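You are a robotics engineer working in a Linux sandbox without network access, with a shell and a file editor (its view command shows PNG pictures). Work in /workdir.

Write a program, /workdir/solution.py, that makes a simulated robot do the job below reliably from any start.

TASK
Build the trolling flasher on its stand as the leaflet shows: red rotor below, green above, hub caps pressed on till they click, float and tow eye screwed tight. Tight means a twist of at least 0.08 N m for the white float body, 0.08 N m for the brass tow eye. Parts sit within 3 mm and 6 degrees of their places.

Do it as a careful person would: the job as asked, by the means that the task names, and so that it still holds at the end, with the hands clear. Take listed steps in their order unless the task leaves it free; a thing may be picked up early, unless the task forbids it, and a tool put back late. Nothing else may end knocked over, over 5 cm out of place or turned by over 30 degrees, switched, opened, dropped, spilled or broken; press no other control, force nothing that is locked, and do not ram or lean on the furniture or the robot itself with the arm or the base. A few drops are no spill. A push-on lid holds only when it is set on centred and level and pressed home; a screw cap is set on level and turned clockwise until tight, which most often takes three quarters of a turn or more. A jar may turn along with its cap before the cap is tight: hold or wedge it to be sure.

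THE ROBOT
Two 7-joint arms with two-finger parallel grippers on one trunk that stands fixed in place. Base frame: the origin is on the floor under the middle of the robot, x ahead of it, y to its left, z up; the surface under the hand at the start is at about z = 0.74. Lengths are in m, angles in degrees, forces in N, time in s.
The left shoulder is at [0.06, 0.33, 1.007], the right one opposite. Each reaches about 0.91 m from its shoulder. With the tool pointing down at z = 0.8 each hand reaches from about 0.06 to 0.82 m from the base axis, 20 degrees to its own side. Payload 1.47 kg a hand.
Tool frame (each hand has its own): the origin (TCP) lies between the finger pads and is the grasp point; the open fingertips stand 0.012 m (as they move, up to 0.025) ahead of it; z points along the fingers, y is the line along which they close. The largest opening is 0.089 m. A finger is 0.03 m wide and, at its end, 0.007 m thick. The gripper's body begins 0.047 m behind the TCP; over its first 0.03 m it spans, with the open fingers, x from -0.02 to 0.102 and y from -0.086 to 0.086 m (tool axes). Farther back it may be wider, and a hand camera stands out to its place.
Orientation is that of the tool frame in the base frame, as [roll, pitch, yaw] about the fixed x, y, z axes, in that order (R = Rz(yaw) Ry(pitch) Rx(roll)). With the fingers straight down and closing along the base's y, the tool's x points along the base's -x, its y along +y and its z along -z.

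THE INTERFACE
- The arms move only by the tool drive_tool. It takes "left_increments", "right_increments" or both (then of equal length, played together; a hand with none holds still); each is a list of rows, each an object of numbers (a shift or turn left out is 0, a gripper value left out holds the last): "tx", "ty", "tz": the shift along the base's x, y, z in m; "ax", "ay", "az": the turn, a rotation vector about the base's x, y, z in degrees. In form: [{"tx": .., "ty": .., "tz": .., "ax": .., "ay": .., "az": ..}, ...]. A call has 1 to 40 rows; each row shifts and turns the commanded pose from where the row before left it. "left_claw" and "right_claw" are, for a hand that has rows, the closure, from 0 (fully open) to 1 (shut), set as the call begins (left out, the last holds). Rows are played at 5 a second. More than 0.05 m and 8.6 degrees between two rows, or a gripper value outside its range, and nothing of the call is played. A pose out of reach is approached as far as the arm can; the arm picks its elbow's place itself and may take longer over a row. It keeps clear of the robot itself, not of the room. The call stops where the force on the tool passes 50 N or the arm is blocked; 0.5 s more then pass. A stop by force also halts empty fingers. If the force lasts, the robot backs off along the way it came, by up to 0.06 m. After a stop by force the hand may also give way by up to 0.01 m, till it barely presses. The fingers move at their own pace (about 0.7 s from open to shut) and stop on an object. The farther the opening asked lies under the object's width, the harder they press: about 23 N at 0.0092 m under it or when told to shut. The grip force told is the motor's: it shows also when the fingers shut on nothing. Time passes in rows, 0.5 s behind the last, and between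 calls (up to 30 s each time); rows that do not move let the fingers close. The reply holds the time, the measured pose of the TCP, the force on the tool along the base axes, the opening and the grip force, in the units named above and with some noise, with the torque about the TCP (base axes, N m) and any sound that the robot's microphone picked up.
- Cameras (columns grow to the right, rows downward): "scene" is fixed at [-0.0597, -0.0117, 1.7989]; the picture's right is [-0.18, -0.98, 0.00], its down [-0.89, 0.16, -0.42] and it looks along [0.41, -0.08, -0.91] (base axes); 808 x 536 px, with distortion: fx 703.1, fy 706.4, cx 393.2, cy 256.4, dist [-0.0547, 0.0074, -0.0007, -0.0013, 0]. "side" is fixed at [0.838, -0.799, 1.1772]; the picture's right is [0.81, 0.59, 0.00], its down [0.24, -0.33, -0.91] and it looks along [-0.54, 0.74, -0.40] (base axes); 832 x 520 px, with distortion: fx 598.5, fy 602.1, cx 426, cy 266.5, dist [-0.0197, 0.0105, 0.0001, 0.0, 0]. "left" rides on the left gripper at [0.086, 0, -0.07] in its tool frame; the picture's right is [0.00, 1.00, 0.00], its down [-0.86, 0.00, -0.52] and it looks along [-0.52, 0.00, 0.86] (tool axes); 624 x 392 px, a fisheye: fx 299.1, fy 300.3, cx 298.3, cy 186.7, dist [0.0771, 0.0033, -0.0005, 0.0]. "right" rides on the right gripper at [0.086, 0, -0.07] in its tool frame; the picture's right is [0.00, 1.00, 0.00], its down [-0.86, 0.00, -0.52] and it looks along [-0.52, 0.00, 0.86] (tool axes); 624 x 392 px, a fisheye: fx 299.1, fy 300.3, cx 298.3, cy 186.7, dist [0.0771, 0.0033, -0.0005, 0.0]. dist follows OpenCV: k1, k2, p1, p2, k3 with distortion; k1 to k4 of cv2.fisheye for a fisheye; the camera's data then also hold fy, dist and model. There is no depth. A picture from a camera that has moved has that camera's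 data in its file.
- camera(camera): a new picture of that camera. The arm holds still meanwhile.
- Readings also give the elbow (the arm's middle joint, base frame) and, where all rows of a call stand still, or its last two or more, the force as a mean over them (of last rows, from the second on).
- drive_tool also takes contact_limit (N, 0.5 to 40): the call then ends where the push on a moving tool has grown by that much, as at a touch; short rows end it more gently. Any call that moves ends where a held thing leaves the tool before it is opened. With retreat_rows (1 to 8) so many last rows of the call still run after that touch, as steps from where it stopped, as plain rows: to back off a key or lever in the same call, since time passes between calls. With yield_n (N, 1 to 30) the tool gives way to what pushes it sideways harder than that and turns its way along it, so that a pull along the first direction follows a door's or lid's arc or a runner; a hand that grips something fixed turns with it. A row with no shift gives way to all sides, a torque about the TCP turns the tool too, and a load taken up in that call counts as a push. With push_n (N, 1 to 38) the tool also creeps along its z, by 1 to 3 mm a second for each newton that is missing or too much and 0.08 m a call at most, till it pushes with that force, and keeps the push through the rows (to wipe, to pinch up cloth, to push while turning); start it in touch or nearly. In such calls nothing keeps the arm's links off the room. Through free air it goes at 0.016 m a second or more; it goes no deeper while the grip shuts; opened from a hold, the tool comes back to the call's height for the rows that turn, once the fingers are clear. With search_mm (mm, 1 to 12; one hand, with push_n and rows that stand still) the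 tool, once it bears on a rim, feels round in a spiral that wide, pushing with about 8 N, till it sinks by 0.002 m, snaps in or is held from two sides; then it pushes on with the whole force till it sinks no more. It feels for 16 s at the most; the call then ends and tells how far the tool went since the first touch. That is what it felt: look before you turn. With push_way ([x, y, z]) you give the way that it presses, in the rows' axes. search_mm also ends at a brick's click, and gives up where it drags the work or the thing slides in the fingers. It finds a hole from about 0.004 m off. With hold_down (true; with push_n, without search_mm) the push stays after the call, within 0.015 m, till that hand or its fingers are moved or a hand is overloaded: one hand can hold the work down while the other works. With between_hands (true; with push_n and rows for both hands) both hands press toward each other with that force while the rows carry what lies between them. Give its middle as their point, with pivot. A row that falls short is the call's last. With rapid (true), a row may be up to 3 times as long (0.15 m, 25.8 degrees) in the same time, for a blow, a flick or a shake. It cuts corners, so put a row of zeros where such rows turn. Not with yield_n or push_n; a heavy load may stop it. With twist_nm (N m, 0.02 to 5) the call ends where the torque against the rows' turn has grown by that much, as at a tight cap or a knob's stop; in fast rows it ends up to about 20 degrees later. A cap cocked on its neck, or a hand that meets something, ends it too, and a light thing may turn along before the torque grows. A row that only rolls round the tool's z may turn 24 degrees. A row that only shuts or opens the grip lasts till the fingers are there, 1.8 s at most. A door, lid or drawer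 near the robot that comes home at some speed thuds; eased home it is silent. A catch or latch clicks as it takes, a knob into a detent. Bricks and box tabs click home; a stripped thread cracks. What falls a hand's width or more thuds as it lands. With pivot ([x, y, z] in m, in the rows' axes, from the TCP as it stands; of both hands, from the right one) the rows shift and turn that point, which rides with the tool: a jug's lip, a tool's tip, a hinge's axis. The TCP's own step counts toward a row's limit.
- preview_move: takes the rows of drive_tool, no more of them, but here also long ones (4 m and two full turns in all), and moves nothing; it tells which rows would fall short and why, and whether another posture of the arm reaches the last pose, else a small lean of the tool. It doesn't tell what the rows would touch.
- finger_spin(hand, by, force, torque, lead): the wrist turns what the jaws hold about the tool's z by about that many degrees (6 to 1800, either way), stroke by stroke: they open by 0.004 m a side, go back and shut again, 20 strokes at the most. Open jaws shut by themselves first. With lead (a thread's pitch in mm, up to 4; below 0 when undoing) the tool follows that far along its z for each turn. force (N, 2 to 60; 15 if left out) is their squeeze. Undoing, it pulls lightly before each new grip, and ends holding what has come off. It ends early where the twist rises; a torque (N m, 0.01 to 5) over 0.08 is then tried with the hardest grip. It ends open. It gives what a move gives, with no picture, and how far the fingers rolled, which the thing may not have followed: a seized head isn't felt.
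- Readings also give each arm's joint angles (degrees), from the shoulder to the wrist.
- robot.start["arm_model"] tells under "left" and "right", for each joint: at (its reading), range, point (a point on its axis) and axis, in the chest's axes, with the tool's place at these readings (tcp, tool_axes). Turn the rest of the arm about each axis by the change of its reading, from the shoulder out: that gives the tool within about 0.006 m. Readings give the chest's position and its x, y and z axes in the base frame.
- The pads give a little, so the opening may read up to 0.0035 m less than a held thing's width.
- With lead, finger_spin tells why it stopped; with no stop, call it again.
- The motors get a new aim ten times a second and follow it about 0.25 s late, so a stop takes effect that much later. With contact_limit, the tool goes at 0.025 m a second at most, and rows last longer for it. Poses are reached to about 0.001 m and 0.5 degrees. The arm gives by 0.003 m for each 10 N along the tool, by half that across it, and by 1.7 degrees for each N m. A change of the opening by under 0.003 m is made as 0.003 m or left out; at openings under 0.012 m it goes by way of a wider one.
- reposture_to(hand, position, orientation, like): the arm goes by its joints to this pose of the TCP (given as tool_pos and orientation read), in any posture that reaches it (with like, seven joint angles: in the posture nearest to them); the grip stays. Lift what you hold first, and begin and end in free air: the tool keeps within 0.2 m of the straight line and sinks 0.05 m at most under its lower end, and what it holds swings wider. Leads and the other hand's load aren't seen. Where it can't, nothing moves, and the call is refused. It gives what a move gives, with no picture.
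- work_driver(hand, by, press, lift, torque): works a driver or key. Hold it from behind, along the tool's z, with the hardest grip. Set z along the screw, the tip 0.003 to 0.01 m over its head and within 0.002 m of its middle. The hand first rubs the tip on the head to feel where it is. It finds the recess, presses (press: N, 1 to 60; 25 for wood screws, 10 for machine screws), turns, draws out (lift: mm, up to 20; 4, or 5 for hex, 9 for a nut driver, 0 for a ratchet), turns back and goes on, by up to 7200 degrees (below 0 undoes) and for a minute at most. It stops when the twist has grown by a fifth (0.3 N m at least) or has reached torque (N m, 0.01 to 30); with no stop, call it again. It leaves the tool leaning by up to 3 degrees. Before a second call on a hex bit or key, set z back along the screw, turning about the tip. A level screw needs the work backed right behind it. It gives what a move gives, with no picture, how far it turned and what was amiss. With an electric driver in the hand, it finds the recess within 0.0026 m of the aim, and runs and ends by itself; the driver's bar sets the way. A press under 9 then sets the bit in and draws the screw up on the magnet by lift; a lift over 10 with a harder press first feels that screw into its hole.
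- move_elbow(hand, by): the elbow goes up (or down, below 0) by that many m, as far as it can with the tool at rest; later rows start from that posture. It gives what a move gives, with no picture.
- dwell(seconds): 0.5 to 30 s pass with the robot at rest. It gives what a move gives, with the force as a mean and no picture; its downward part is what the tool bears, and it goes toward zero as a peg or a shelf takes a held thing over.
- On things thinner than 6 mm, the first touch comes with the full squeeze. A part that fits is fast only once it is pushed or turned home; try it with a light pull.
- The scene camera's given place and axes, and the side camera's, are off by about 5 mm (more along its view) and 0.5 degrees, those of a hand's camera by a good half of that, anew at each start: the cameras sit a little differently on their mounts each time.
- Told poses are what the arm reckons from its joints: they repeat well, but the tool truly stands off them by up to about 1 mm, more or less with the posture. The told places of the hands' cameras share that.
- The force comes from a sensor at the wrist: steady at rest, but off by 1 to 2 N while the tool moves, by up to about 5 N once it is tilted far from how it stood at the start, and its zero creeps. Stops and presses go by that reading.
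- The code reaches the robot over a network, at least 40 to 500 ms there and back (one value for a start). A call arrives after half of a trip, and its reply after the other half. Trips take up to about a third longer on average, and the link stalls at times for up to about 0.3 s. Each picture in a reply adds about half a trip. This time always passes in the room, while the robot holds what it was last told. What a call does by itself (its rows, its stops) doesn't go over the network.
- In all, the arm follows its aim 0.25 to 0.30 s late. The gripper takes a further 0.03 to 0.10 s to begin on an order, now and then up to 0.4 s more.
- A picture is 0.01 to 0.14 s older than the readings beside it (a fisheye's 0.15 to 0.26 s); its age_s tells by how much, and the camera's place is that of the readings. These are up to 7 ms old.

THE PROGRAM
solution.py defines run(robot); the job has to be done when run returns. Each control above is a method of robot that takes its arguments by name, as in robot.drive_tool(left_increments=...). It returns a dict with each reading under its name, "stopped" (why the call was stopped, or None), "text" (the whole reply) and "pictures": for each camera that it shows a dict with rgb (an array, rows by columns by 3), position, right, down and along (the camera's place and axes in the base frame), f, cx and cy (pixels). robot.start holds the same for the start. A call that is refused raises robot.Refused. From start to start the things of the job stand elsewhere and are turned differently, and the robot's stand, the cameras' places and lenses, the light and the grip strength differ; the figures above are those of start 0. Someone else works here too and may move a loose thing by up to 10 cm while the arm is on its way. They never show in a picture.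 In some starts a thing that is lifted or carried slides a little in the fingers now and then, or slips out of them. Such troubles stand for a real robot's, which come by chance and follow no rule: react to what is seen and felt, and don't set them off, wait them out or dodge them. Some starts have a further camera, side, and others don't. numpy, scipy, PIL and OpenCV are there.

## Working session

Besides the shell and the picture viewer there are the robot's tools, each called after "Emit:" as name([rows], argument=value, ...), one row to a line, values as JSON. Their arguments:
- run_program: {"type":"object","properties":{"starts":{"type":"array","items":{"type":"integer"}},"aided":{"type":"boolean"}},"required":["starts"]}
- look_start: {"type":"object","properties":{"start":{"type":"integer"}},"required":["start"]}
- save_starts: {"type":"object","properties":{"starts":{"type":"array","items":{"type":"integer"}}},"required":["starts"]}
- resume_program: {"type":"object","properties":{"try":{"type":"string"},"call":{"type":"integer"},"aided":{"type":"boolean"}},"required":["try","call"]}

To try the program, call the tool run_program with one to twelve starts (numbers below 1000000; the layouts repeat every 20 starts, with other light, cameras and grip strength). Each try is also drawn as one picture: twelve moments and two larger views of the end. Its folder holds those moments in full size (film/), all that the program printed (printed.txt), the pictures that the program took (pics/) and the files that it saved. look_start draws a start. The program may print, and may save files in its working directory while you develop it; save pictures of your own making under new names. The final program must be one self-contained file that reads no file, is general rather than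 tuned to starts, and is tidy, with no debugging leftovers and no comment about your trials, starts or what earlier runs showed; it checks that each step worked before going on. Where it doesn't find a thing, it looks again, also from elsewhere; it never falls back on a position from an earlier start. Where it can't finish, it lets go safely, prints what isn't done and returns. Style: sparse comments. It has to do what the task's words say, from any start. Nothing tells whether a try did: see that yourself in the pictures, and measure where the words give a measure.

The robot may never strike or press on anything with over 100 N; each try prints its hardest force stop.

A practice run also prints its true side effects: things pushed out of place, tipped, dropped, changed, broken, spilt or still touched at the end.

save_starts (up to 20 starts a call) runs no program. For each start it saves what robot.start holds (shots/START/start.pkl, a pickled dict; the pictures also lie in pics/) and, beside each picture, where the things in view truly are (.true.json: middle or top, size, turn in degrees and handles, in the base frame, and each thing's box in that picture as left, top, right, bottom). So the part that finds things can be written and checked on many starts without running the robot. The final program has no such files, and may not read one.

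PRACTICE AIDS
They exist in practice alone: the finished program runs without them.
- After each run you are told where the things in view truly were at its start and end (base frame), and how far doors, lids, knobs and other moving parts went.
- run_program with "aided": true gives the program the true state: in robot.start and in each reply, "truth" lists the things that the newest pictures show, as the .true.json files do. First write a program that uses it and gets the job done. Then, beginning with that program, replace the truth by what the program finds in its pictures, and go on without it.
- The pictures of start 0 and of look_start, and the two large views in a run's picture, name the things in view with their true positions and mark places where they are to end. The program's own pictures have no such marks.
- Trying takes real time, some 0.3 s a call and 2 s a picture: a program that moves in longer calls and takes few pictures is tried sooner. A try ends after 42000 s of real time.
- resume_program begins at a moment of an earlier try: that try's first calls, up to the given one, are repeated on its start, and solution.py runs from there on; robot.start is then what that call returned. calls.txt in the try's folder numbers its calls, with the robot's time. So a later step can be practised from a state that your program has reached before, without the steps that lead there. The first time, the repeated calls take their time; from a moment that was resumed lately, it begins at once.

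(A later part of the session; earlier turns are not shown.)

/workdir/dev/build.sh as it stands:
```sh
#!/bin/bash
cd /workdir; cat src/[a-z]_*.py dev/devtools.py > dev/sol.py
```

```bash
cd /workdir; sed -n 310,495p src/l_job.py; cat tmp/stop1.py; cat dev/mk.sh; cat tmp/bg2.sh
```

```text
            hand.jaws(0)
            note('shut', hand.opening, 'of', width, hand.force, self.rig.reply[hand.name + '_grasp_force'])
            if hand.opening > 0.5 and (abs(hand.opening - width) < 2.5 or anyhow):
                hand.held, hand.grip, hand.width, hand.sets = kind, inv(grasps.T[g]), hand.opening, grasps.sets[g]
                return
            hand.jaws(max(width, hand.opening) + 2 * gape)
        hand.glide(start)
        raise Lost(f'the fingers missed the {kind.name}')

    def stand_off(self, hand, goal, width):
        """Takes the hand to the start of its way in, with the fingers as wide as there is room for."""
        goal = backed(goal, STANDOFF)
        q = hand.chain.posture(goal)
        if q is None:
            raise Setback(f'the {hand.name} arm does not reach')
        space = Space(self.room, self.bodies(), [hand.other.stance()] if hand.other.held else [])
        opening = next((o for o in (OPEN, 65, 45) if o > width + 2 * GAPE
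                        and space.clearance(hand.stance(goal, q, o), 0.008) > 0.007), width + 2 * GAPE)
        if opening < hand.opening - 2:
            hand.jaws(opening)
        self.travel(hand, goal)

    def holds(self, thing, grasps, more=()):
        places = twins(thing.kind, thing.T) if grasps is grasps_of(thing.kind) else np.array([thing.T])
        space = Space(self.room, self.bodies(thing) + list(more))
        return {hand: Holds(hand, grasps, places, space, False, thing.shape) for hand in self.hands}

    def last_look(self, hand, thing, views):
        """A part's pose as the hand that is about to take it sees it."""
        kind, view = thing.kind, self.view(hand, thing)
        if thing.lie == 'built':
            view.claimed[:] = 0
        reaches = (10,) * (thing.lie == 'built') + (5, 3, 2, 2)
        T, offsets = refine(kind.shape, thing.T, [view] + views, reaches, SLACKS[thing.lie], play=0.8)
        T = unspun(kind, shifted(T, offsets[0]), thing.T)
        verdict = judge(kind.shape, T, [view])
        note('last look', (apply(T, kind.core) - thing.core) / MM, gap(T, thing.T)[1], *verdict[1:3])
        show('last look', [view], [(kind.shape, T)], thing.core)
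        if not borne_out(verdict, 0.5 if kind.sort == 'eye' else 0.65, 0.3):
            raise Lost(f'the {kind.name} has been moved')
        return T

    def pick(self, thing, views, plan):
        """Takes hold of a part as planned."""
        kind, (_, hand, grasps, g, place, _, purpose) = thing.kind, plan
        goal = place @ grasps.T[g]
        note('plan', plan[0], hand.name, 'width', grasps.width[g], 'q', grasps.cost[g], 'lean', angle(goal[:3, 2], -Z), purpose, 'model' if grasps is grasps_of(kind) else 'rough', 'DRAWN' * int(plan.drawn))
        hand.tried.append(goal)
        self.misses.append(thing.core)
        self.stand_off(hand, goal, grasps.width[g])
        T = self.last_look(hand, thing, views)
        self.grasp(hand, kind, grasps, g, T @ inv(thing.T) @ goal, self.bodies(thing) + [(kind.shape, T)], purpose == 'move')
        self.loose.remove(thing)
        self.since = self.setbacks

    def lift(self, plan):
        """Raises the held part off what it lies on or off the rod, or draws it out from under something."""
        hand = plan.hand
        low = apply(hand.T @ hand.grip, hand.held.shape.vertices)[:, 2].min()
        threaded = self.tower.parts and norm((hand.T @ hand.grip - self.room.stand)[:2, 3]) < 0.008
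        rise = max(LIFT, self.tower.top() + 0.012 - low if threaded else 0)
        hand.glide(backed(hand.order, STANDOFF) if plan.drawn else shifted(hand.order, Z * rise))

    def ends(self, but=None):
        grasps, seats = grasps_of(self.tower.wanted), self.tower.seats()
        return {hand: Holds(hand, grasps, seats, self.space(but=but), True) for hand in self.hands}

    def overhung(self):
        """The loose parts that the fingers could not get at once the vanes of this rotor are on."""
        if self.tower.wanted.sort != 'vane' or self.setbacks > 3:
            return []
        vanes = [(self.tower.wanted.shape, T) for T in self.tower.seats()]
        return [thing for thing in self.loose if norm((thing.core - self.room.stand[:3, 3])[:2]) < 0.14 and self.missed(thing) < 2
                and thing in self.likely(thing.kind) and not plan_move(self.holds(thing, grasps_of(thing.kind), vanes), 4.5)]

    def fetch(self):
        """Picks up the next part. One that is hemmed in, or has been missed again and again, is first moved into the open."""
        kind, ends, hemmed, urgent = self.tower.wanted, self.ends(), [], self.overhung()
        if urgent: note('urgent', [(thing.kind.name, thing.core) for thing in urgent])
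        for thing in urgent + [thing for thing in self.likely(kind) if thing not in urgent]:
            views = self.examine(thing, thing.kind if thing in urgent else kind)
            plan = thing.kind is kind and self.missed(thing) % 4 < 3 and plan_fetch(self.holds(thing, grasps_of(kind)), ends)
            if plan:
                self.pick(thing, views, plan)
                return self.lift(plan)
            note('no plan')
            if thing in urgent:
                self.move_out(thing, views)
            elif thing.kind is kind:
                hemmed.append((thing, views))
        for thing, views in hemmed:
            self.move_out(thing, views)
        raise Lost(f'there is no {kind.name} to be had')

    def move_out(self, thing, views):
        """Moves a part into the open, which counts as a setback. Does nothing if there is no way to."""
        plan = plan_move(self.holds(thing, grasps_of(thing.kind)))
        if not plan:
            plan = plan_move(self.holds(thing, rough_grasps(thing.kind, thing.T)))
            pushing = plan_push(thing, self.hands, self.space(but=thing), self.pushed, plan.cost if plan else np.inf)
            if pushing:
                self.push(thing, views, *pushing)
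                raise Lost(f'the {thing.kind.name} had to be pushed into the open')
        if plan:
            self.pick(thing, views, plan)
            self.lift(plan)
            self.put_down(plan.hand)
            raise Setback(f'the {thing.kind.name} had to be moved into the open')

    def push(self, thing, views, plan, way):
        hand, goal = plan.hand, thing.T @ plan.grasps.T[plan.g]
        note('push', plan.cost, hand.name, 'lean', angle(goal[:3, 2], -Z), 'way', way / MM, 'from', (goal[:3, 3] - thing.core) / MM)
        hand.tried.append(goal)
        self.misses.append(thing.core)
        self.stand_off(hand, goal, 0)
        goal = shifted(goal, apply(self.last_look(hand, thing, views), thing.kind.core) - thing.core)
        hand.jaws(0)
        hand.feel(goal, 0.005, 4)
        note('behind', (hand.T - goal)[:3, 3] / MM, hand.force)
        self.pushed = way
        hand.feel(shifted(hand.order, way), 0.004, 5)
        note('pushed', (hand.T - goal)[:3, 3] / MM, hand.force)
        hand.glide(shifted(hand.order, -0.003 * unit(way)))
        hand.glide(backed(hand.order, STANDOFF))

    def put_down(self, hand):
        """Lays the held part where there is room, upright if the grip allows."""
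        kind, space = hand.held, self.space()
        spots, ups = space.open_spots(), [*(kind.ups or [Z]), -hand.grip[2, :3]]
        for drop, up in itertools.product((0.001, 0.005, 0.012), ups):
            places = rests(kind, up, spots, drop, space)
            found = len(places) and Holds(hand, present_grasp(hand), places, space, False).exact(0)
            if found and self.get_to(hand, shifted(found[1], Z * 0.03) @ inv(hand.grip)):
                hand.feel(shifted(hand.order, Z * -0.031), 0.003, 3)
                self.loose.append(Thing(kind, hand.T @ hand.grip, merit=np.inf))
                self.offered, self.unseen = None, False
                note('put down', found[1][:3, 3], 'up', up, 'drop', drop / MM, (hand.T @ hand.grip - found[1])[:3, 3] / MM)
                hand.let_go()
                return hand.glide(backed(hand.order, STANDOFF))
        raise Setback(f'there is no place to lay the {kind.name} down')

    def hand_over(self, giver):
        taker, kind, ends = giver.other, giver.held, self.ends()
        grasps = grasps_of(kind)
        found = taking_over(inv(giver.grip), giver.width, ends[taker])
        place = found and plan_meeting(giver, grasps.T[found[1]], grasps.width[found[1]], self.space())
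        if place is None:
            self.put_down(giver)
            raise Setback(f'the {kind.name} cannot be handed over as it is held')
        g = found[1]
        note('hand over', found[0], 'width', grasps.width[g], 'q', grasps.cost[g], 'at', place[:3, 3])
        taker.tried.append(place @ grasps.T[g])
        self.open_up(taker)
        self.travel(giver, place @ inv(giver.grip))
        self.stand_off(taker, giver.T @ giver.grip @ grasps.T[g], grasps.width[g])
        views, before = [taker.look(), giver.look()], giver.T @ giver.grip
        T, offsets = fit_held(giver, views, 0.8)
        show('hand over', views, [(kind.shape, T)], apply(T, kind.core), 0.04)
        giver.grip = inv(giver.T) @ shifted(T, offsets[1])
        T = shifted(T, offsets[0])
        if moved_much(kind, giver.T @ giver.grip, before):
            if taking_over(inv(giver.grip), giver.width, ends[taker], g) is None:
                raise Setback(f'the {kind.name} has slid in the fingers')
            self.stand_off(taker, T @ grasps.T[g], grasps.width[g])
        self.grasp(taker, kind, grasps, g, T @ grasps.T[g], [(kind.shape, T)] + gripper(T @ inv(giver.grip), giver.opening))
        giver.let_go()
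        giver.glide(backed(giver.order, STANDOFF))

    # Setting it on

    def seat_for(self, hand, seats):
        """The seat on which the hand can set its part as it holds it, or None."""
        if hand.held.sort in SCREWED:
            seats = seats[np.abs(hand.chain.roll(seats @ inv(hand.grip))) < 45]
        found = hand.sets and len(seats) and Holds(hand, present_grasp(hand), seats, self.space(), True).exact(0)
        return found[1] if found else None

    def sight(self, views, loose):
        """Finds the tower in the views, and lines them up with the first. Returns how far off its model is."""
        F = pose(None, [*self.room.stand[:2, 3], self.tower.top()])
        shape, rest = self.tower.landmark(F)
        for view in views:
            view.blockers = rest + loose

        def fit(spin):
            T, offsets = refine(shape, F @ pose(turn(Z * spin)), views, (10, 5, 3, 2, 2), (4, 4, 0.7, 1, 1, 8), play=1.0,


_accept = Job.accept
def accept(self, T, D):
    if _accept(self, T, D): raise TimeoutError('accepted')
    return False
Job.accept = accept
#!/bin/bash
cd /workdir; dev/build.sh; cat dev/sol.py "$@" dev/logwrap.py > solution.py; python -m pyflakes solution.py 2>/dev/null | head; python -c "import solution"
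#!/bin/bash
cd /workdir; export OMP_NUM_THREADS=1
for w in $(seq $1 2 19); do REFUSE=0.15 SEED=1 nice -n 10 timeout 900 python dev/mock.py $w; done > tmp/all_$1.txt 2>&1
```

```bash
cd /workdir; export OMP_NUM_THREADS=1; cp -r src tmp/src_c16; dev/mk.sh tmp/stop1.py; cat tmp/resume.txt; nohup tmp/bg2.sh 1 >/dev/null 2>&1 &
sleep 1
```

```text
021_start133 263
```

Emit:
resume_program(try="021_start133", call=263)

```text
start 133: the program ran to its end; ended at 945 s after 267 calls; force stops 0; side effects: none; picture: runs/028_start133/film.png
truly, at the start (base frame, m): rigging stand middle [0.455, -0.002, 0.756], turned -90.0 degrees; yellow keel weight middle [0.353, 0.078, 0.783], turned -49.0 degrees; pink spacer bead middle [0.424, 0.39, 0.746], turned 8.0 degrees; pink spacer bead middle [0.31, 0.145, 0.758], turned -90.0 degrees; pink spacer bead middle [0.31, -0.205, 0.758], turned -90.0 degrees; red rotor hub middle [0.267, 0.211, 0.762], turned -12.0 degrees; red leaf vane middle [0.457, 0.333, 0.766], turned 0.0 degrees; red leaf vane middle [0.457, 0.271, 0.766], turned 0.0 degrees; red leaf vane middle [0.457, 0.209, 0.766], turned 0.0 degrees; red leaf vane middle [0.458, 0.101, 0.75], turned -3.0 degrees; green rotor hub middle [0.256, -0.441, 0.759], turned 45.0 degrees; green leaf vane middle [0.457, -0.207, 0.766], turned 0.0 degrees; green leaf vane middle [0.457, -0.269, 0.766], turned 0.0 degrees; green leaf vane middle [0.508, -0.365, 0.765], turned -175.0 degrees; green leaf vane middle [0.343, -0.4, 0.762], turned -89.0 degrees; red hub cap middle [0.34, 0.254, 0.757], turned -90.0 degrees
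truly, at the end (base frame, m): rigging stand middle [0.455, -0.002, 0.756], turned -90.0 degrees; yellow keel weight middle [0.455, -0.003, 0.799], turned -89.0 degrees; pink spacer bead middle [0.455, -0.003, 0.794], turned -68.0 degrees; pink spacer bead middle [0.297, 0.159, 0.758], turned -92.0 degrees; pink spacer bead middle [0.31, -0.205, 0.758], turned -90.0 degrees; red rotor hub middle [0.454, -0.003, 0.812], turned 0.0 degrees; red leaf vane middle [0.507, -0.004, 0.814], turned -1.0 degrees; red leaf vane middle [0.4, -0.003, 0.814], turned 180.0 degrees; red leaf vane middle [0.455, 0.05, 0.814], turned 88.0 degrees; red leaf vane middle [0.507, 0.057, 0.753], turned -21.0 degrees; green rotor hub middle [0.256, -0.441, 0.759], turned 45.0 degrees; green leaf vane middle [0.457, -0.207, 0.766], turned 0.0 degrees; green leaf vane middle [0.457, -0.269, 0.766], turned 0.0 degrees; green leaf vane middle [0.508, -0.365, 0.765], turned -175.0 degrees; green leaf vane middle [0.343, -0.4, 0.762], turned -89.0 degrees; red hub cap middle [0.333, 0.265, 0.757], turned -93.0 degrees
Not done: red vane, red cap, float, bead, green hub, green vane, green vane, green vane, green vane, green cap, bead, eye (the red vane had to be pushed into the open)
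cpu 226 calls 267 MB 310
```

```bash
cd /workdir; cat runs/028_start133/notes.txt | cut -c1-220 | tail -90; cat tmp/all_1.txt | cut -c1-200
```

```text
[1 t389 c1] ======== step 6 red vane []
[1 t389 c2] urgent [('red vane', array([0.44, 0.08, 0.75]))]
[6 t400 c6] examined red vane free 959.97 moved [ 0.11 -0. -1.33] tilt 74.52 73.84 0.88 0.6
[6 t400 c6] no plan
[6 t400 c26] push 5.27 left lean 40.0 way [60.85 16.31 0. ] from [-34.87 10.34 22.98]
[10 t429 c26] last look [-0.5 -0.37 -0.45] 0.23 0.96 0.7
[12 t434 c26] behind [ 0.14 -0.56 0.02] [ 0. 0.2 -0.2]
[13 t437 c26] pushed [60.34 16.04 0.02] [ 0. 0.4 -0.4]
[15 t439 c26] SETBACK Lost the red vane had to be pushed into the open
[42 t463 c44] survey [ 0.45 -0. ] 90.4 [('red cap', [334, 266, 754], 0, 1898), ('red vane', [460, 75, 749], 87, 666), ('green cap', [340, -314, 754], 0, 1854), ('green hub', [257, -440, 754], 14, 2368), ('green vane', [5
[42 t463 c44] ======== step 6 red vane []
[42 t463 c45] urgent [('red vane', array([0.46, 0.08, 0.75]))]
[48 t492 c46] examined red vane free 838.43 moved [-0.23 0.48 -1.15] tilt 87.07 91.57 0.84 0.68
[48 t492 c47] no plan
[48 t492 c52] plan 4.42 left width 19.01 q 3.25 lean 22.0 move rough
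[52 t503 c52] last look [-0.06 0.35 1.02] 3.94 0.82 0.67
[54 t507 c52] at grasp [-0.98 0.4 0.57] [ 0.1 0.3 -0.2] gape 4.5
[55 t508 c52] shut 0.0 of 19.01 [0.2 0.4 2.7] 22.5
[57 t510 c52] SETBACK Lost the fingers missed the red vane
[84 t536 c72] survey [ 0.45 -0. ] 90.4 [('red cap', [334, 265, 754], 0, 1670), ('red vane', [453, 72, 749], 86, 697), ('green hub', [257, -440, 754], 14, 2631), ('green cap', [340, -313, 754], 0, 1945), ('green vane', [5
[84 t536 c72] ======== step 6 red vane []
[90 t564 c76] examined red vane free 759.83 moved [-0.13 0.19 -1.64] tilt 85.82 89.89 0.8 0.47
[90 t564 c76] no plan
[90 t564 c89] push 5.91 left lean 40.0 way [32.91 19. 0. ] from [-31.7 8.91 21.99]
[93 t586 c89] last look [-0.06 0.35 0.64] 3.25 0.92 0.71
[95 t590 c89] behind [-0.35 -1.09 -0.48] [-0.2 -0.1 -0.1]
[96 t592 c89] pushed [32.45 18.71 -0.88] [-0.2 0. -0.4]
[98 t594 c89] SETBACK Lost the red vane had to be pushed into the open
[126 t624 c108] survey [ 0.45 -0. ] 90.4 [('red cap', [333, 265, 754], 0, 1673), ('red vane', [471, 76, 749], 88, 761), ('green cap', [340, -313, 754], 0, 2027), ('green hub', [257, -441, 754], 14, 2438), ('green vane', 
[126 t624 c108] ======== step 6 red vane []
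[132 t650 c111] examined red vane free 903.1 moved [-0.91 0.69 -1.64] tilt 88.15 91.12 0.85 0.62
[132 t650 c112] no plan
[132 t650 c123] push 6.37 left lean 40.0 way [63. 0. 0.] from [-23. 23.57 22.11]
[136 t673 c124] last look [0.81 0.4 0.3 ] 2.01 0.82 0.68
[138 t677 c124] behind [-0.1 0.44 -0.19] [-0.5 -0.2 0. ]
[139 t681 c124] pushed [63.4 0.44 -0.19] [-0.4 0.1 -0.1]
[141 t683 c124] SETBACK Lost the red vane had to be pushed into the open
[168 t710 c145] survey [ 0.45 -0. ] 90.4 [('red cap', [334, 266, 754], 0, 1885), ('red vane', [474, 74, 749], 85, 844), ('green cap', [340, -314, 754], 0, 1862), ('green hub', [256, -441, 754], 14, 2352), ('green vane', 
[168 t710 c145] ======== step 6 red vane []
[173 t738 c148] examined red vane free 1002.69 moved [ 0.09 0.95 -0.99] tilt 85.15 91.3 0.87 0.57
[173 t738 c149] no plan
[173 t738 c158] plan 8.2 right width 19.03 q 3.15 lean 22.0 move rough DRAWN
[173 t738 c158] making way for right
[177 t758 c158] last look [-0.25 -1.13 1.1 ] 3.82 0.77 0.6
[179 t764 c159] at grasp [-0.32 -0.41 -0.38] [ 0.6 -0.2 0.1] gape 4.5
[180 t765 c159] shut 0.0 of 19.03 [0.4 0.8 2.5] 22.5
[182 t767 c159] SETBACK Lost the fingers missed the red vane
[182 t767 c159] making way for left
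[210 t796 c179] survey [ 0.45 -0. ] 90.4 [('red cap', [334, 266, 754], 0, 1652), ('red vane', [469, 73, 749], 82, 876), ('green cap', [340, -314, 754], 0, 1946), ('green hub', [257, -441, 754], 14, 2293), ('green vane', 
[210 t796 c179] ======== step 6 red vane []
[215 t823 c182] examined red vane free 997.02 moved [ 0.07 0.19 -1.48] tilt 82.35 85.11 0.87 0.64
[215 t823 c182] no plan
[215 t823 c195] push 8.78 left lean 40.0 way [22.22 -5.95 0. ] from [-16.12 28.72 21.81]
[218 t846 c195] last look [ 0.29 -0.36 1.03] 2.73 0.86 0.7
[220 t850 c195] behind [-0.14 -0.65 0.09] [-0.5 0. -0.1]
[221 t852 c195] stopped left stopped in row 5 (left hand): the force on the tool changed by as much as was asked; the commanded pose now lies on the row's line, as far along as th [-0.3 0.7 0.1] [-0.06 -0.04 0.05]
[221 t852 c195] pushed [ 9.86 -2.85 -0.01] [-0.3 0.7 0.1]
[223 t853 c195] SETBACK Lost the red vane had to be pushed into the open
[250 t886 c212] survey [ 0.45 -0. ] 90.4 [('red cap', [333, 266, 754], 0, 1657), ('red vane', [469, 72, 750], 87, 835), ('green cap', [340, -313, 754], 0, 2032), ('green hub', [256, -440, 753], 14, 2282), ('green vane', 
[250 t886 c212] ======== step 6 red vane []
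[256 t912 c216] examined red vane free 925.78 moved [-0.02 0.64 -1.53] tilt 86.91 90.34 0.87 0.68
[256 t912 c217] no plan
[256 t912 c225] push 7.54 left lean 55.0 way [32.91 19. 0. ] from [-33.84 12.61 19.66]
[260 t931 c226] last look [ 0.1 -0.32 0.95] 3.46 0.91 0.54
[262 t935 c226] behind [ 0.7 -0.57 0.54] [-0.7 0.3 -0.3]
[263 t939 c226] pushed [32.7 18.53 0.34] [-0.6 0.2 -0.3]
[265 t941 c226] SETBACK Lost the red vane had to be pushed into the open
start 1 The flasher is built.
  sim 1032 calls 671 pics 143 twists [0.27, 0.35] cpu 124
[518 t766 c94] SETBACK Setback the green cap had to be moved into the open
[595 t880 c115] SETBACK Setback the eye had to be moved into the open
start 3 The flasher is built.
  sim 964 calls 623 pics 138 twists [0.21, 0.36] cpu 105
[549 t815 c98] SETBACK Setback the eye had to be moved into the open
start 5 The flasher is built.
  sim 1117 calls 706 pics 146 twists [0.27, 0.34] cpu 121
[608 t915 c112] SETBACK Setback the eye had to be moved into the open
start 7 The flasher is built.
  sim 1043 calls 666 pics 142 twists [0.26, 0.35] cpu 150
[183 t258 c63] SETBACK Setback the red vane had to be moved into the open
start 9 The flasher is built.
  sim 922 calls 600 pics 135 twists [0.27, 0.35] cpu 99
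start 11 The flasher is built.
  sim 941 calls 611 pics 136 twists [0.27, 0.34] cpu 147
[535 t787 c137] SETBACK Setback the eye had to be moved into the open
start 13     [] room [np.float64(8.0), np.float64(-27.8), np.float64(19.4)] o 21.000000000000004 [0.576 0.466 0.781]
  HIT 100 left rows -27.8 things/hands/arms [-27.8   5.   15. ]
    [] room [np.float64(4.4), np.float64(-28.6), np.float64(15.8)] o 21.000000000000004 [0.576 0.469 0.778]
  HIT 100 left rows -28.6 things/hands/arms [-28.6   5.   15. ]
    [('red vane', 0, np.float64(-1.1)), ('red vane', 0, np.float64(-0.7))] room [np.float64(76.1), np.float64(111.2), np.float64(122.4)] o 12.102740556644353 [ 0.454 -0.018  0.844]
  HIT 188 left rows -1.1 things/hands/arms [-1.1  5.  15. ]
The flasher is built.
  sim 996 calls 653 pics 141 twists [0.27, 0.35] cpu 115
[89 t124 c23] SETBACK Setback the red vane had to be moved into the open
[578 t849 c108] SETBACK Setback the eye had to be moved into the open
start 15 The flasher is built.
  sim 922 calls 598 pics 133 twists [0.27, 0.35] cpu 101
start 17 The flasher is built.
  sim 983 calls 637 pics 141 twists [0.27, 0.35] cpu 102
[166 t226 c29] SETBACK Setback the red vane had to be moved into the open
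[562 t829 c93] SETBACK Setback the eye had to be moved into the open
start 19 The flasher is built.
  sim 1133 calls 751 pics 163 twists [0.27, 0.35] cpu 146
[472 t693 c92] SETBACK Setback the green vane had to be moved into the open
[492 t721 c98] SETBACK Setback the green vane had to be moved into the open
[544 t796 c107] SETBACK Setback the green vane had to be moved into the open
[559 t815 c111] SETBACK Setback the green vane had to be moved into the open
[574 t836 c116] SETBACK Setback the green vane had to be moved into the open
[590 t861 c121] SETBACK Setback the green vane had to be moved into the open
```

View /workdir/runs/028_start133/film.png

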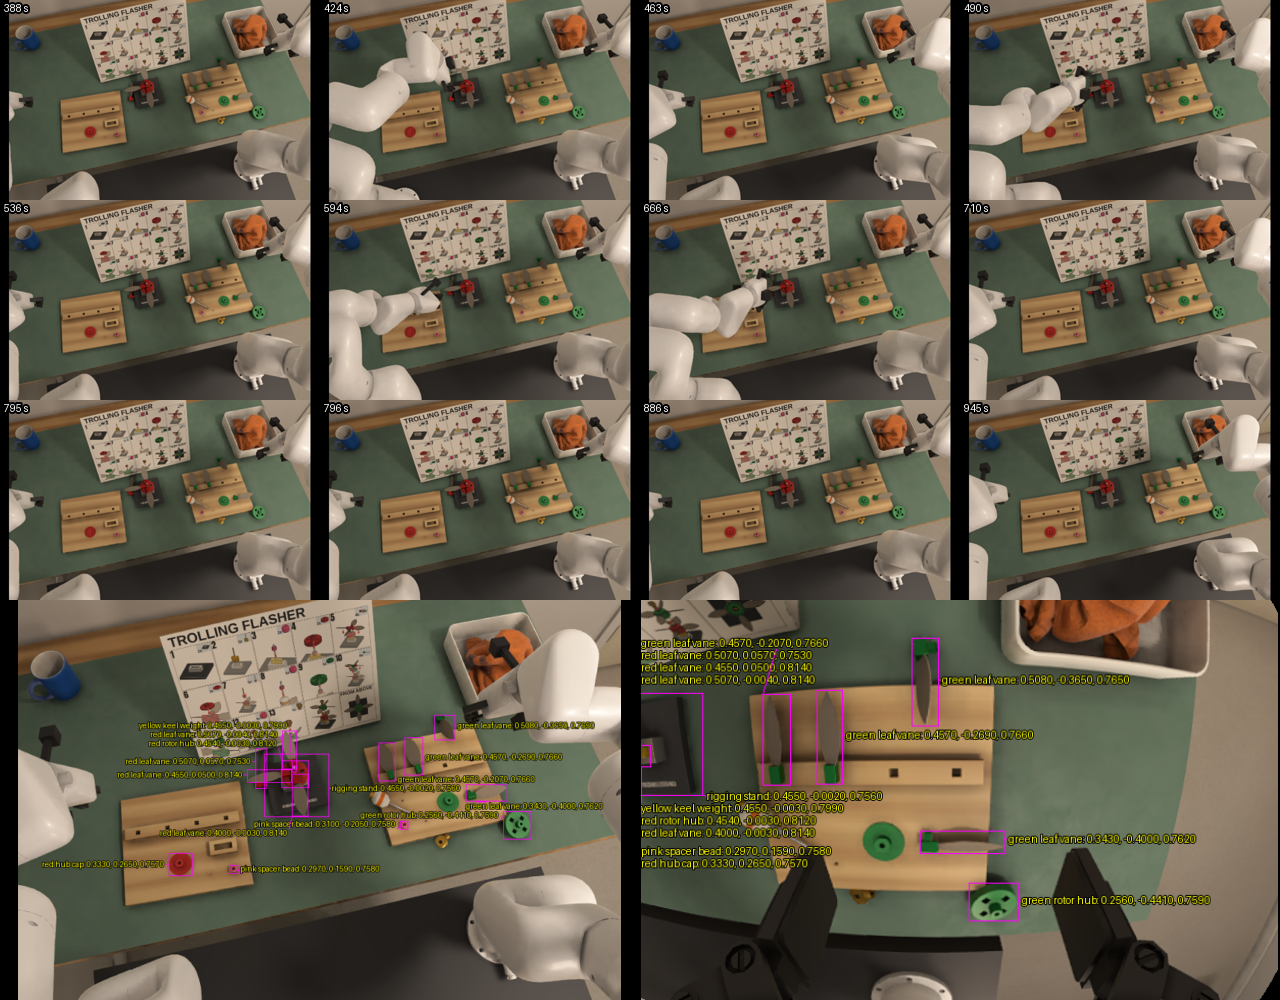

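```bash
cd /workdir; export OMP_NUM_THREADS=1; cat dev/mock.py | head -220
```

```text
import sys; sys.path.insert(0,'/workdir/dev')
from util import *
import sol, copy, os
RGB={RED:(150,35,30),GREEN:(35,110,55),PINK:(190,70,105),GOLD:(160,125,35),ORANGE:(200,110,50),PALE:(185,178,168),GREY:(48,46,44),WOOD:(170,135,92),MAT:(80,94,79)}
def thread(a): return 0.02+0.09*np.clip((a-1400)/3,0,1)+0.15*max(0,a-1422)
class Refused(Exception): pass
class Mock:
    Refused=Refused
    def __init__(s,n,seed=0):
        s.start=pickle.load(open(f'/workdir/shots/{n}/start.pkl','rb')); s.room,s.things=load_state(f'/workdir/tmp/world{n}.pkl')
        keep=[]
        for k in KINDS.values(): keep+=sorted([t for t in s.things if t.kind is k],key=lambda t:-t.merit)[:sum(a==k.name for a,_ in STEPS)]
        s.things=keep
        s.chain={h:x.chain for h,x in Rig(s).hands.items()}; s.rng=np.random.default_rng(seed)
        s.q={h:np.array(s.start[h+'_joint angles']) for h in HANDS}; s.T={h:toolpose(s.start,h) for h in HANDS}
        s.o={h:88.9 for h in HANDS}; s.held={h:None for h in HANDS}; s.t=0; s.n=0; s.pics=0; s.rays={}; s.turns={}; s.F={h:np.zeros(3) for h in HANDS}; s.M={h:np.zeros(3) for h in HANDS}; s.aim=float(os.environ.get('AIM',0)); s.err={}; s.on={}; s.slip=float(os.environ.get('SLIP',0)); s.slide=float(os.environ.get('SLIDE',0)); s.mover=float(os.environ.get('MOVE',0))
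    def reply(s,stopped=None,**k):
        s.n+=1; sol._state['n']=s.n; sol._state['time']=s.t
        r={'stopped':stopped,'text':'','time':s.t}
        for h in HANDS:
            r.update({h+'_tool_pos':s.T[h][:3,3].copy(),h+'_orientation':Rotation.from_matrix(s.T[h][:3,:3]).as_euler('xyz',degrees=True),h+'_joint angles':s.q[h].copy(),
                      h+'_opening':s.o[h]*MM,h+'_wrist_force':s.F[h]+s.rng.normal(size=3)*0.2,h+'_moment':s.M[h]+s.rng.normal(size=3)*0.012,h+'_grasp_force':0})
        return {**r,**k}
    def put(s,h,T):
        old,s.T[h]=s.T[h],T; s.F[h]=np.zeros(3); s.M[h]=np.zeros(3)
        if not s.held[h]: return
        t,G=s.held[h]
        if id(t) not in s.turns: t.T=T@G; return
        a=-turn_of(T@inv(old))[2]; tq=thread(s.turns[id(t)]+a)
        if s.o[h]<7 and t.kind.sort=='float' and tq>0.035: a,tq=0,0.035
        s.turns[id(t)]+=a; t.T=turned(t.T,turn(Z*-a),t.T[:3,3]); t.T[2,3]=TABLE+dict(STEPS)[t.kind.name]*MM+3.6*MM*max(0,1-s.turns[id(t)]/1400)
        d=(T@G)[:3,3]-t.T[:3,3]; s.F[h]=Z*np.clip(-d[2]*3000,-1.6,20); s.M[h]=Z*tq*(s.turns[id(t)]>1400 or a>0)
        if norm(d)>0.008: print('  DRAG',s.n,h,d.round(3))
        if tq>0.5: print('  STRIP',s.n,tq)
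    def audit(s,h,what):
        held=[x[0] for x in s.held.values() if x]; o=OTHER[h]
        sp=Space(s.room,bodies_of(t for t in s.things if t not in held))
        st=Stance(s.chain[h],s.T[h],s.q[h],s.o[h]); so=Stance(s.chain[o],s.T[o],s.q[o],s.o[o])
        c=min(sp.of_bodies(st.bodies,0.005),apart(st.bodies,so.bodies,0.005),Space(s.room,[],[so]).of_arms(st,0.005)+0.01)
        if c<-0.8*MM and sp.of_bodies(st.bodies,0.005)<0: print('   ',[(t.kind.name,k,round(apart([b],[(t.shape,t.T)],0.005)/MM,1)) for t in s.things for k,b in enumerate(st.bodies) if t not in held and apart([b],[(t.shape,t.T)],0.005)<0],'room',[round(s.room.distance(apply(T,b.cloud)).min()/MM,1) for b,T in st.bodies],'o',s.o[h],s.T[h][:3,3].round(4))
        if c<-0.8*MM: print('  HIT',s.n,h,what,round(c/MM,1),'things/hands/arms',np.round([sp.of_bodies(st.bodies,0.005)/MM,apart(st.bodies,so.bodies,0.005)/MM,Space(s.room,[],[so]).of_arms(st,0.005)/MM+10],1))
    def meets(s,h,q): return (cdist(s.chain[h].balls(q),s.chain[h].other_foot).min(1)-BALL_RADII).min()<float(os.environ.get('FOOT',0.11))
    def floor(s,h):
        t=s.held[h][0]
        if t.kind.sort=='bead' and t.T[2,2]<-0.9: t.T=twins(t.kind,t.T)[-1]; s.held[h]=(t,inv(s.T[h])@t.T)
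        low=apply(t.T,t.shape.vertices)[:,2].min()
        if norm((t.T[:3,3]-s.room.stand[:3,3])[:2])<0.025 and t.T[2,2]>0.98:
            hs=[z for n,z in STEPS if n==t.kind.name and not (t.kind.sort=='bead' and any(x is not t and x.kind is t.kind and abs(x.T[2,3]+0.006*x.T[2,2]-0.006-TABLE-z*MM)<0.003 and norm((x.T-s.room.stand)[:2,3])<0.01 for x in s.things))]
            off=(t.T-s.room.stand)[:2,3]; off=(off if t.kind.sort!='vane' else min(((t.T-S@pose(None,[HOLE_RADIUS,0,0]))[:2,3] for x in s.things if x.kind.sort=='hub' for S in twins(x.kind,x.T)),key=norm))+s.err.setdefault(id(t),s.rng.normal(size=2)*s.aim*MM); z=t.T[2,3]-TABLE
            top={'keel':32,'vane':min(hs)+10}.get(t.kind.sort,103 if min(hs)<100 else 207.7)*MM
            if z<top-0.0015: s.err[id(t)]=s.err[id(t)]*0; s.on[id(t)]=True
            elif z>top+0.003: s.on[id(t)]=False
            if norm(off)>1.4*MM and not s.on.get(id(t)): return z-top
            return z-(min(hs)+3.6*(t.kind.sort in('float','eye')))*MM
        return s.room.support(apply(t.T,t.shape.vertices)).min()
    def drive_tool(s,**k):
        h=next(h for h in HANDS if h+'_increments' in k); rows=k[h+'_increments']; assert 1<=len(rows)<=40; stopped=None; m0=s.M[h][2]; late=0
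        if h+'_claw' in k:
            o=88.9*(1-k[h+'_claw']); s.t+=0.6
            if s.held[h] and o>s.o[h]+1:
                if not s.held[OTHER[h]] and id(s.held[h][0]) not in s.turns:
                    t=s.held[h][0]; f=s.floor(h); t.T=shifted(t.T,-Z*f)
                s.held[h]=None; s.put(h,s.T[h])
            if o<s.o[h] and not s.held[h]:
                for t in s.things:
                    p=apply(inv(s.T[h])@t.T,t.shape.cloud)/MM; tip=finger_tip(o); p=p[(abs(p[:,0])<14.7)&(p[:,2]<tip-1.2)&(p[:,2]>tip-40)&(abs(p[:,1])<s.o[h]/2)]
                    if len(p)>2 and np.ptp(p[:,1])>o:
                        o=np.ptp(p[:,1])+0.1
                        if not s.held[OTHER[h]] and id(t) not in s.turns: t.T=shifted(t.T,-s.T[h][:3,1]*(p[:,1].max()+p[:,1].min())/2*MM)
                        s.held[h]=(t,inv(s.T[h])@t.T); break
            if not(s.held[h] and o<s.o[h]-20 and False): s.o[h]=o
        for r in rows:
            d=np.array([r.get(a,0) for a in('tx','ty','tz','ax','ay','az')],float); assert norm(d[:3])<=0.05 and (norm(d[3:])<=8.6*(1+2*bool(k.get('rapid'))) or norm(d[3:])<=24 and abs(unit(d[3:])@s.T[h][:3,2])>0.999),d
            T=pose(turn(d[3:])@s.T[h][:3,:3],s.T[h][:3,3]+d[:3]); q,c=s.chain[h].descend(s.q[h][None],T[None]); s.t+=0.2
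            if gap(s.chain[h].forward(q)[0][0],T)[0]>0.006: print('  REACH',s.n,h); break
            if s.meets(h,q[0]): print('  SHORT',s.n,h); break
            s.q[h]=q[0]; s.put(h,T); s.audit(h,'rows')
            if s.held[h] and 'contact_limit' in k and d[2]<0 and s.floor(h)<0:
                t=s.held[h][0]; s.put(h,shifted(T,-Z*s.floor(h))); stopped="touch row's line"
                if t.kind.sort in SCREWED and norm((t.T-s.room.stand)[:2,3])<0.004 and t.T[2,3]-TABLE<dict(STEPS)[t.kind.name]*MM+0.004: s.turns[id(t)]=0
                break
            if 'twist_nm' in k and s.M[h][2]-m0>k['twist_nm']:
                late+=1
                if late>2: stopped="twist row's line"; break
            if norm(d[:3])>0.005 and s.trouble(h): stopped='the held thing left the tool'; break
        s.t+=0.6; return s.reply(stopped,**({'heard':'snap'} if stopped and k.get('contact_limit',0)>25 else {}))
    def scatter(s,t,xy):
        ups=[*t.kind.ups,*({'vane':[unit([-0.2,0.28,0.94]),unit([-0.1,0.95,0.28])],'float':[unit([0.99,0,-0.14])]}.get(t.kind.sort,[]))]; up=ups[s.rng.integers(len(ups))]
        sp=Space(s.room,bodies_of(x for x in s.things if x is not t))
        for r in np.arange(0,0.3,0.002):
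            p=np.r_[xy+s.rng.normal(size=2)*r,TABLE]
            for z in (0,0.012):
                R=turn(Z*s.rng.uniform(0,360))@swing(up,Z); T=pose(R,p+Z*(z-((t.shape.vertices-t.shape.middle)@up).min())-R@t.shape.middle); P=apply(T,t.shape.cloud)
                if sp.of_points(P).min()>-0.2*MM and s.room.allows(P).all() and s.room.support(apply(T,t.shape.middle)[None]*[1,1,0]+[0,0,TABLE+z+0.001])[0]<0.002 and p[0]>0.25:
                    t.T=T; t.lie='free'; print('  scatter',s.n,t.kind.name,t.core.round(3),round(angle(T[:3,2],Z))); return
    def trouble(s,h):
        if s.rng.random()<s.mover:
            free=[t for t in s.things if norm((t.T-s.room.stand)[:2,3])>0.03 and all(not x or x[0] is not t for x in s.held.values())]
            if free:
                t=min(free,key=lambda t:norm(t.core-s.T[h][:3,3])); s.scatter(t,t.core[:2]+s.rng.normal(size=2)*0.04)
        if not s.held[h] or s.held[OTHER[h]]: return False
        t,G=s.held[h]
        if s.floor(h)<0.015 or norm((t.T-s.room.stand)[:2,3])<0.006: return False
        if s.rng.random()<s.slide:
            G=shifted(turned(G,turn(Y*s.rng.normal()*10),Z*0.018),np.array([s.rng.normal()*2,0,abs(s.rng.normal())*2])*MM); s.held[h]=(t,G); s.put(h,s.T[h]); print('  slide',s.n,t.kind.name)
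        if s.rng.random()<s.slip:
            s.held[h]=None; s.o[h]=0; s.scatter(t,t.core[:2]); return True
    def reposture_to(s,hand,position,orientation,like):
        a,b=s.q[hand],np.array(like)
        if s.meets(hand,b) or abs(a-b).max()>70 and s.rng.random()<float(os.environ.get('REFUSE',0)): raise s.Refused('no')
        s.t+=1.1+abs(a-b).max()/55
        for f in np.linspace(0,1,12)[1:-1]:
            s.q[hand]=a+f*(b-a); s.put(hand,s.chain[hand].forward(s.q[hand][None])[0][0]); s.audit(hand,'swing')
        s.q[hand]=b; s.put(hand,pose(Rotation.from_euler('xyz',orientation,degrees=True).as_matrix(),np.array(position)+s.rng.normal(size=3)*0.0003)); return s.reply('the held thing left the tool' if s.trouble(hand) else None)
    def finger_spin(s,hand,**k):
        if s.held[hand]:
            s.put(hand,shifted(s.T[hand],-Z*(s.floor(hand)+0.004))); s.held[hand]=None; s.o[hand]+=8
        s.t+=10; return s.reply('tight')
    def dwell(s,seconds): s.t+=seconds; return s.reply()
    def camera(s,camera):
        p=dict(s.start['pictures'][camera]); s.pics+=1; s.t+=0.25
        if camera in HANDS:
            C=s.T[camera]@MOUNT; p.update(position=C[:3,3],right=C[:3,0],down=C[:3,1],along=C[:3,2])
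        v=View(p); W,H=v.size
        if camera not in s.rays: s.rays[camera]=(v.rays(np.dstack(np.meshgrid(np.arange(W),np.arange(H))))@v.T[:3,:3]).astype(np.float32)
        rays=s.rays[camera]@v.T[:3,:3].T.astype(np.float32); depth=np.where(rays[...,2]<-0.01,(TABLE-v.eye[2])/np.minimum(rays[...,2],-0.01),9); im=np.zeros((H,W,3),np.float32)+RGB[MAT]
        P=v.eye+rays*depth[...,None]; im[(s.room.heights[Ground.cells(P)]>TABLE)|(depth>2)]=(170,160,150)
        for shape,T in s.room.fixtures+bodies_of(s.things)+[b for h in HANDS for b in gripper(s.T[h],s.o[h])[:2 if h==camera else 3]]:
            eye=apply(inv(T),v.eye); ends=np.r_[shape.starts,len(shape.planes)]
            for k,(V,c) in enumerate(shape.solids):
                V=apply(T,V)
                if ((V-v.eye)@v.T[:3,2]).min()<0.02: continue
                uv=v.project(np.vstack([V,(V+np.roll(V,1,0))/2,(V+np.roll(V,2,0))/2])); lo=np.maximum(uv.min(0)-6,0).astype(int); hi=np.minimum(uv.max(0)+7,v.size).astype(int)
                if (hi<=lo).any(): continue
                box_=np.s_[lo[1]:hi[1],lo[0]:hi[0]]; r=rays[box_]@T[:3,:3].astype(np.float32); pl=shape.planes[ends[k]:ends[k+1]].astype(np.float32)
                sl=r@pl[:,:3].T; t=-(pl[:,:3]@eye.astype(np.float32)+pl[:,3])/np.where(sl==0,1e-9,sl); e=np.where(sl<0,t,0); i=e.argmax(-1); e=e.max(-1); hit=(e<np.where(sl<0,9,t).min(-1))&(e<depth[box_])&(e>0)
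                n=pl[i[hit],:3]; col=np.array(RGB[c])*(0.75+0.3*(n@T[:3,:3].T)@unit([0.4,0.25,0.9]))[:,None]
                pt=eye+r[hit]*e[hit][:,None]
                for loop,side in shape.rims:
                    L=loop*MM; ins=(abs((pt-L[0])@side)<1e-4)&(np.cross(np.roll(L,1,0)-L,pt[:,None]-L)@side*np.sign(np.cross(L[-1]-L[0],L.mean(0)-L[0])@side)>0).all(1); col[ins]*=0.4
                im[box_][hit]=col; depth[box_][hit]=e[hit]
        p['rgb']=(cv2.GaussianBlur(im,(0,0),0.6)+s.rng.normal(size=im.shape)*1.5).clip(0,255).astype(np.uint8); s.n+=1
        return {'pictures':{camera:p},'stopped':None}
if __name__=='__main__':
    import os,shutil
    for n in map(int,sys.argv[1:]):
        d=f'/workdir/tmp/mock{n}'; shutil.rmtree(d,ignore_errors=True); os.makedirs(d); os.chdir(d); sol._state['file']='notes.txt'
        if not os.environ.get('SHOW'): sol.show=lambda *a,**k:None
        m=Mock(n,int(os.environ.get('SEED',0))); job=Job(m); t0=time.process_time()
        if not os.environ.get('SURVEY'):
            def survey():
                job.room=job.tower.room=job.room or copy.deepcopy(m.room,{id(x):x for x in(TRAY,KEEL_TRAY)}); job.surveys+=1; job.surveyed=True
                job.loose=[Thing(t.kind,t.T.copy(),t.lie,t.merit) for t in m.things if norm((t.T-m.room.stand)[:2,3])>0.025]
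            job.survey=survey
            for h in job.hands: T=perch(0.42,0.38*h.side,0.97); h.reposture(T,h.chain.posture(T),1)
        print('start',n,end=' ')
        job.build(); print('  sim',round(m.t),'calls',m.n,'pics',m.pics,'twists',[round(float(thread(a)),2) for a in m.turns.values()],'cpu',round(time.process_time()-t0))
        sys.stdout.flush(); os.system('grep -h SETBACK notes.txt | head -12')
```

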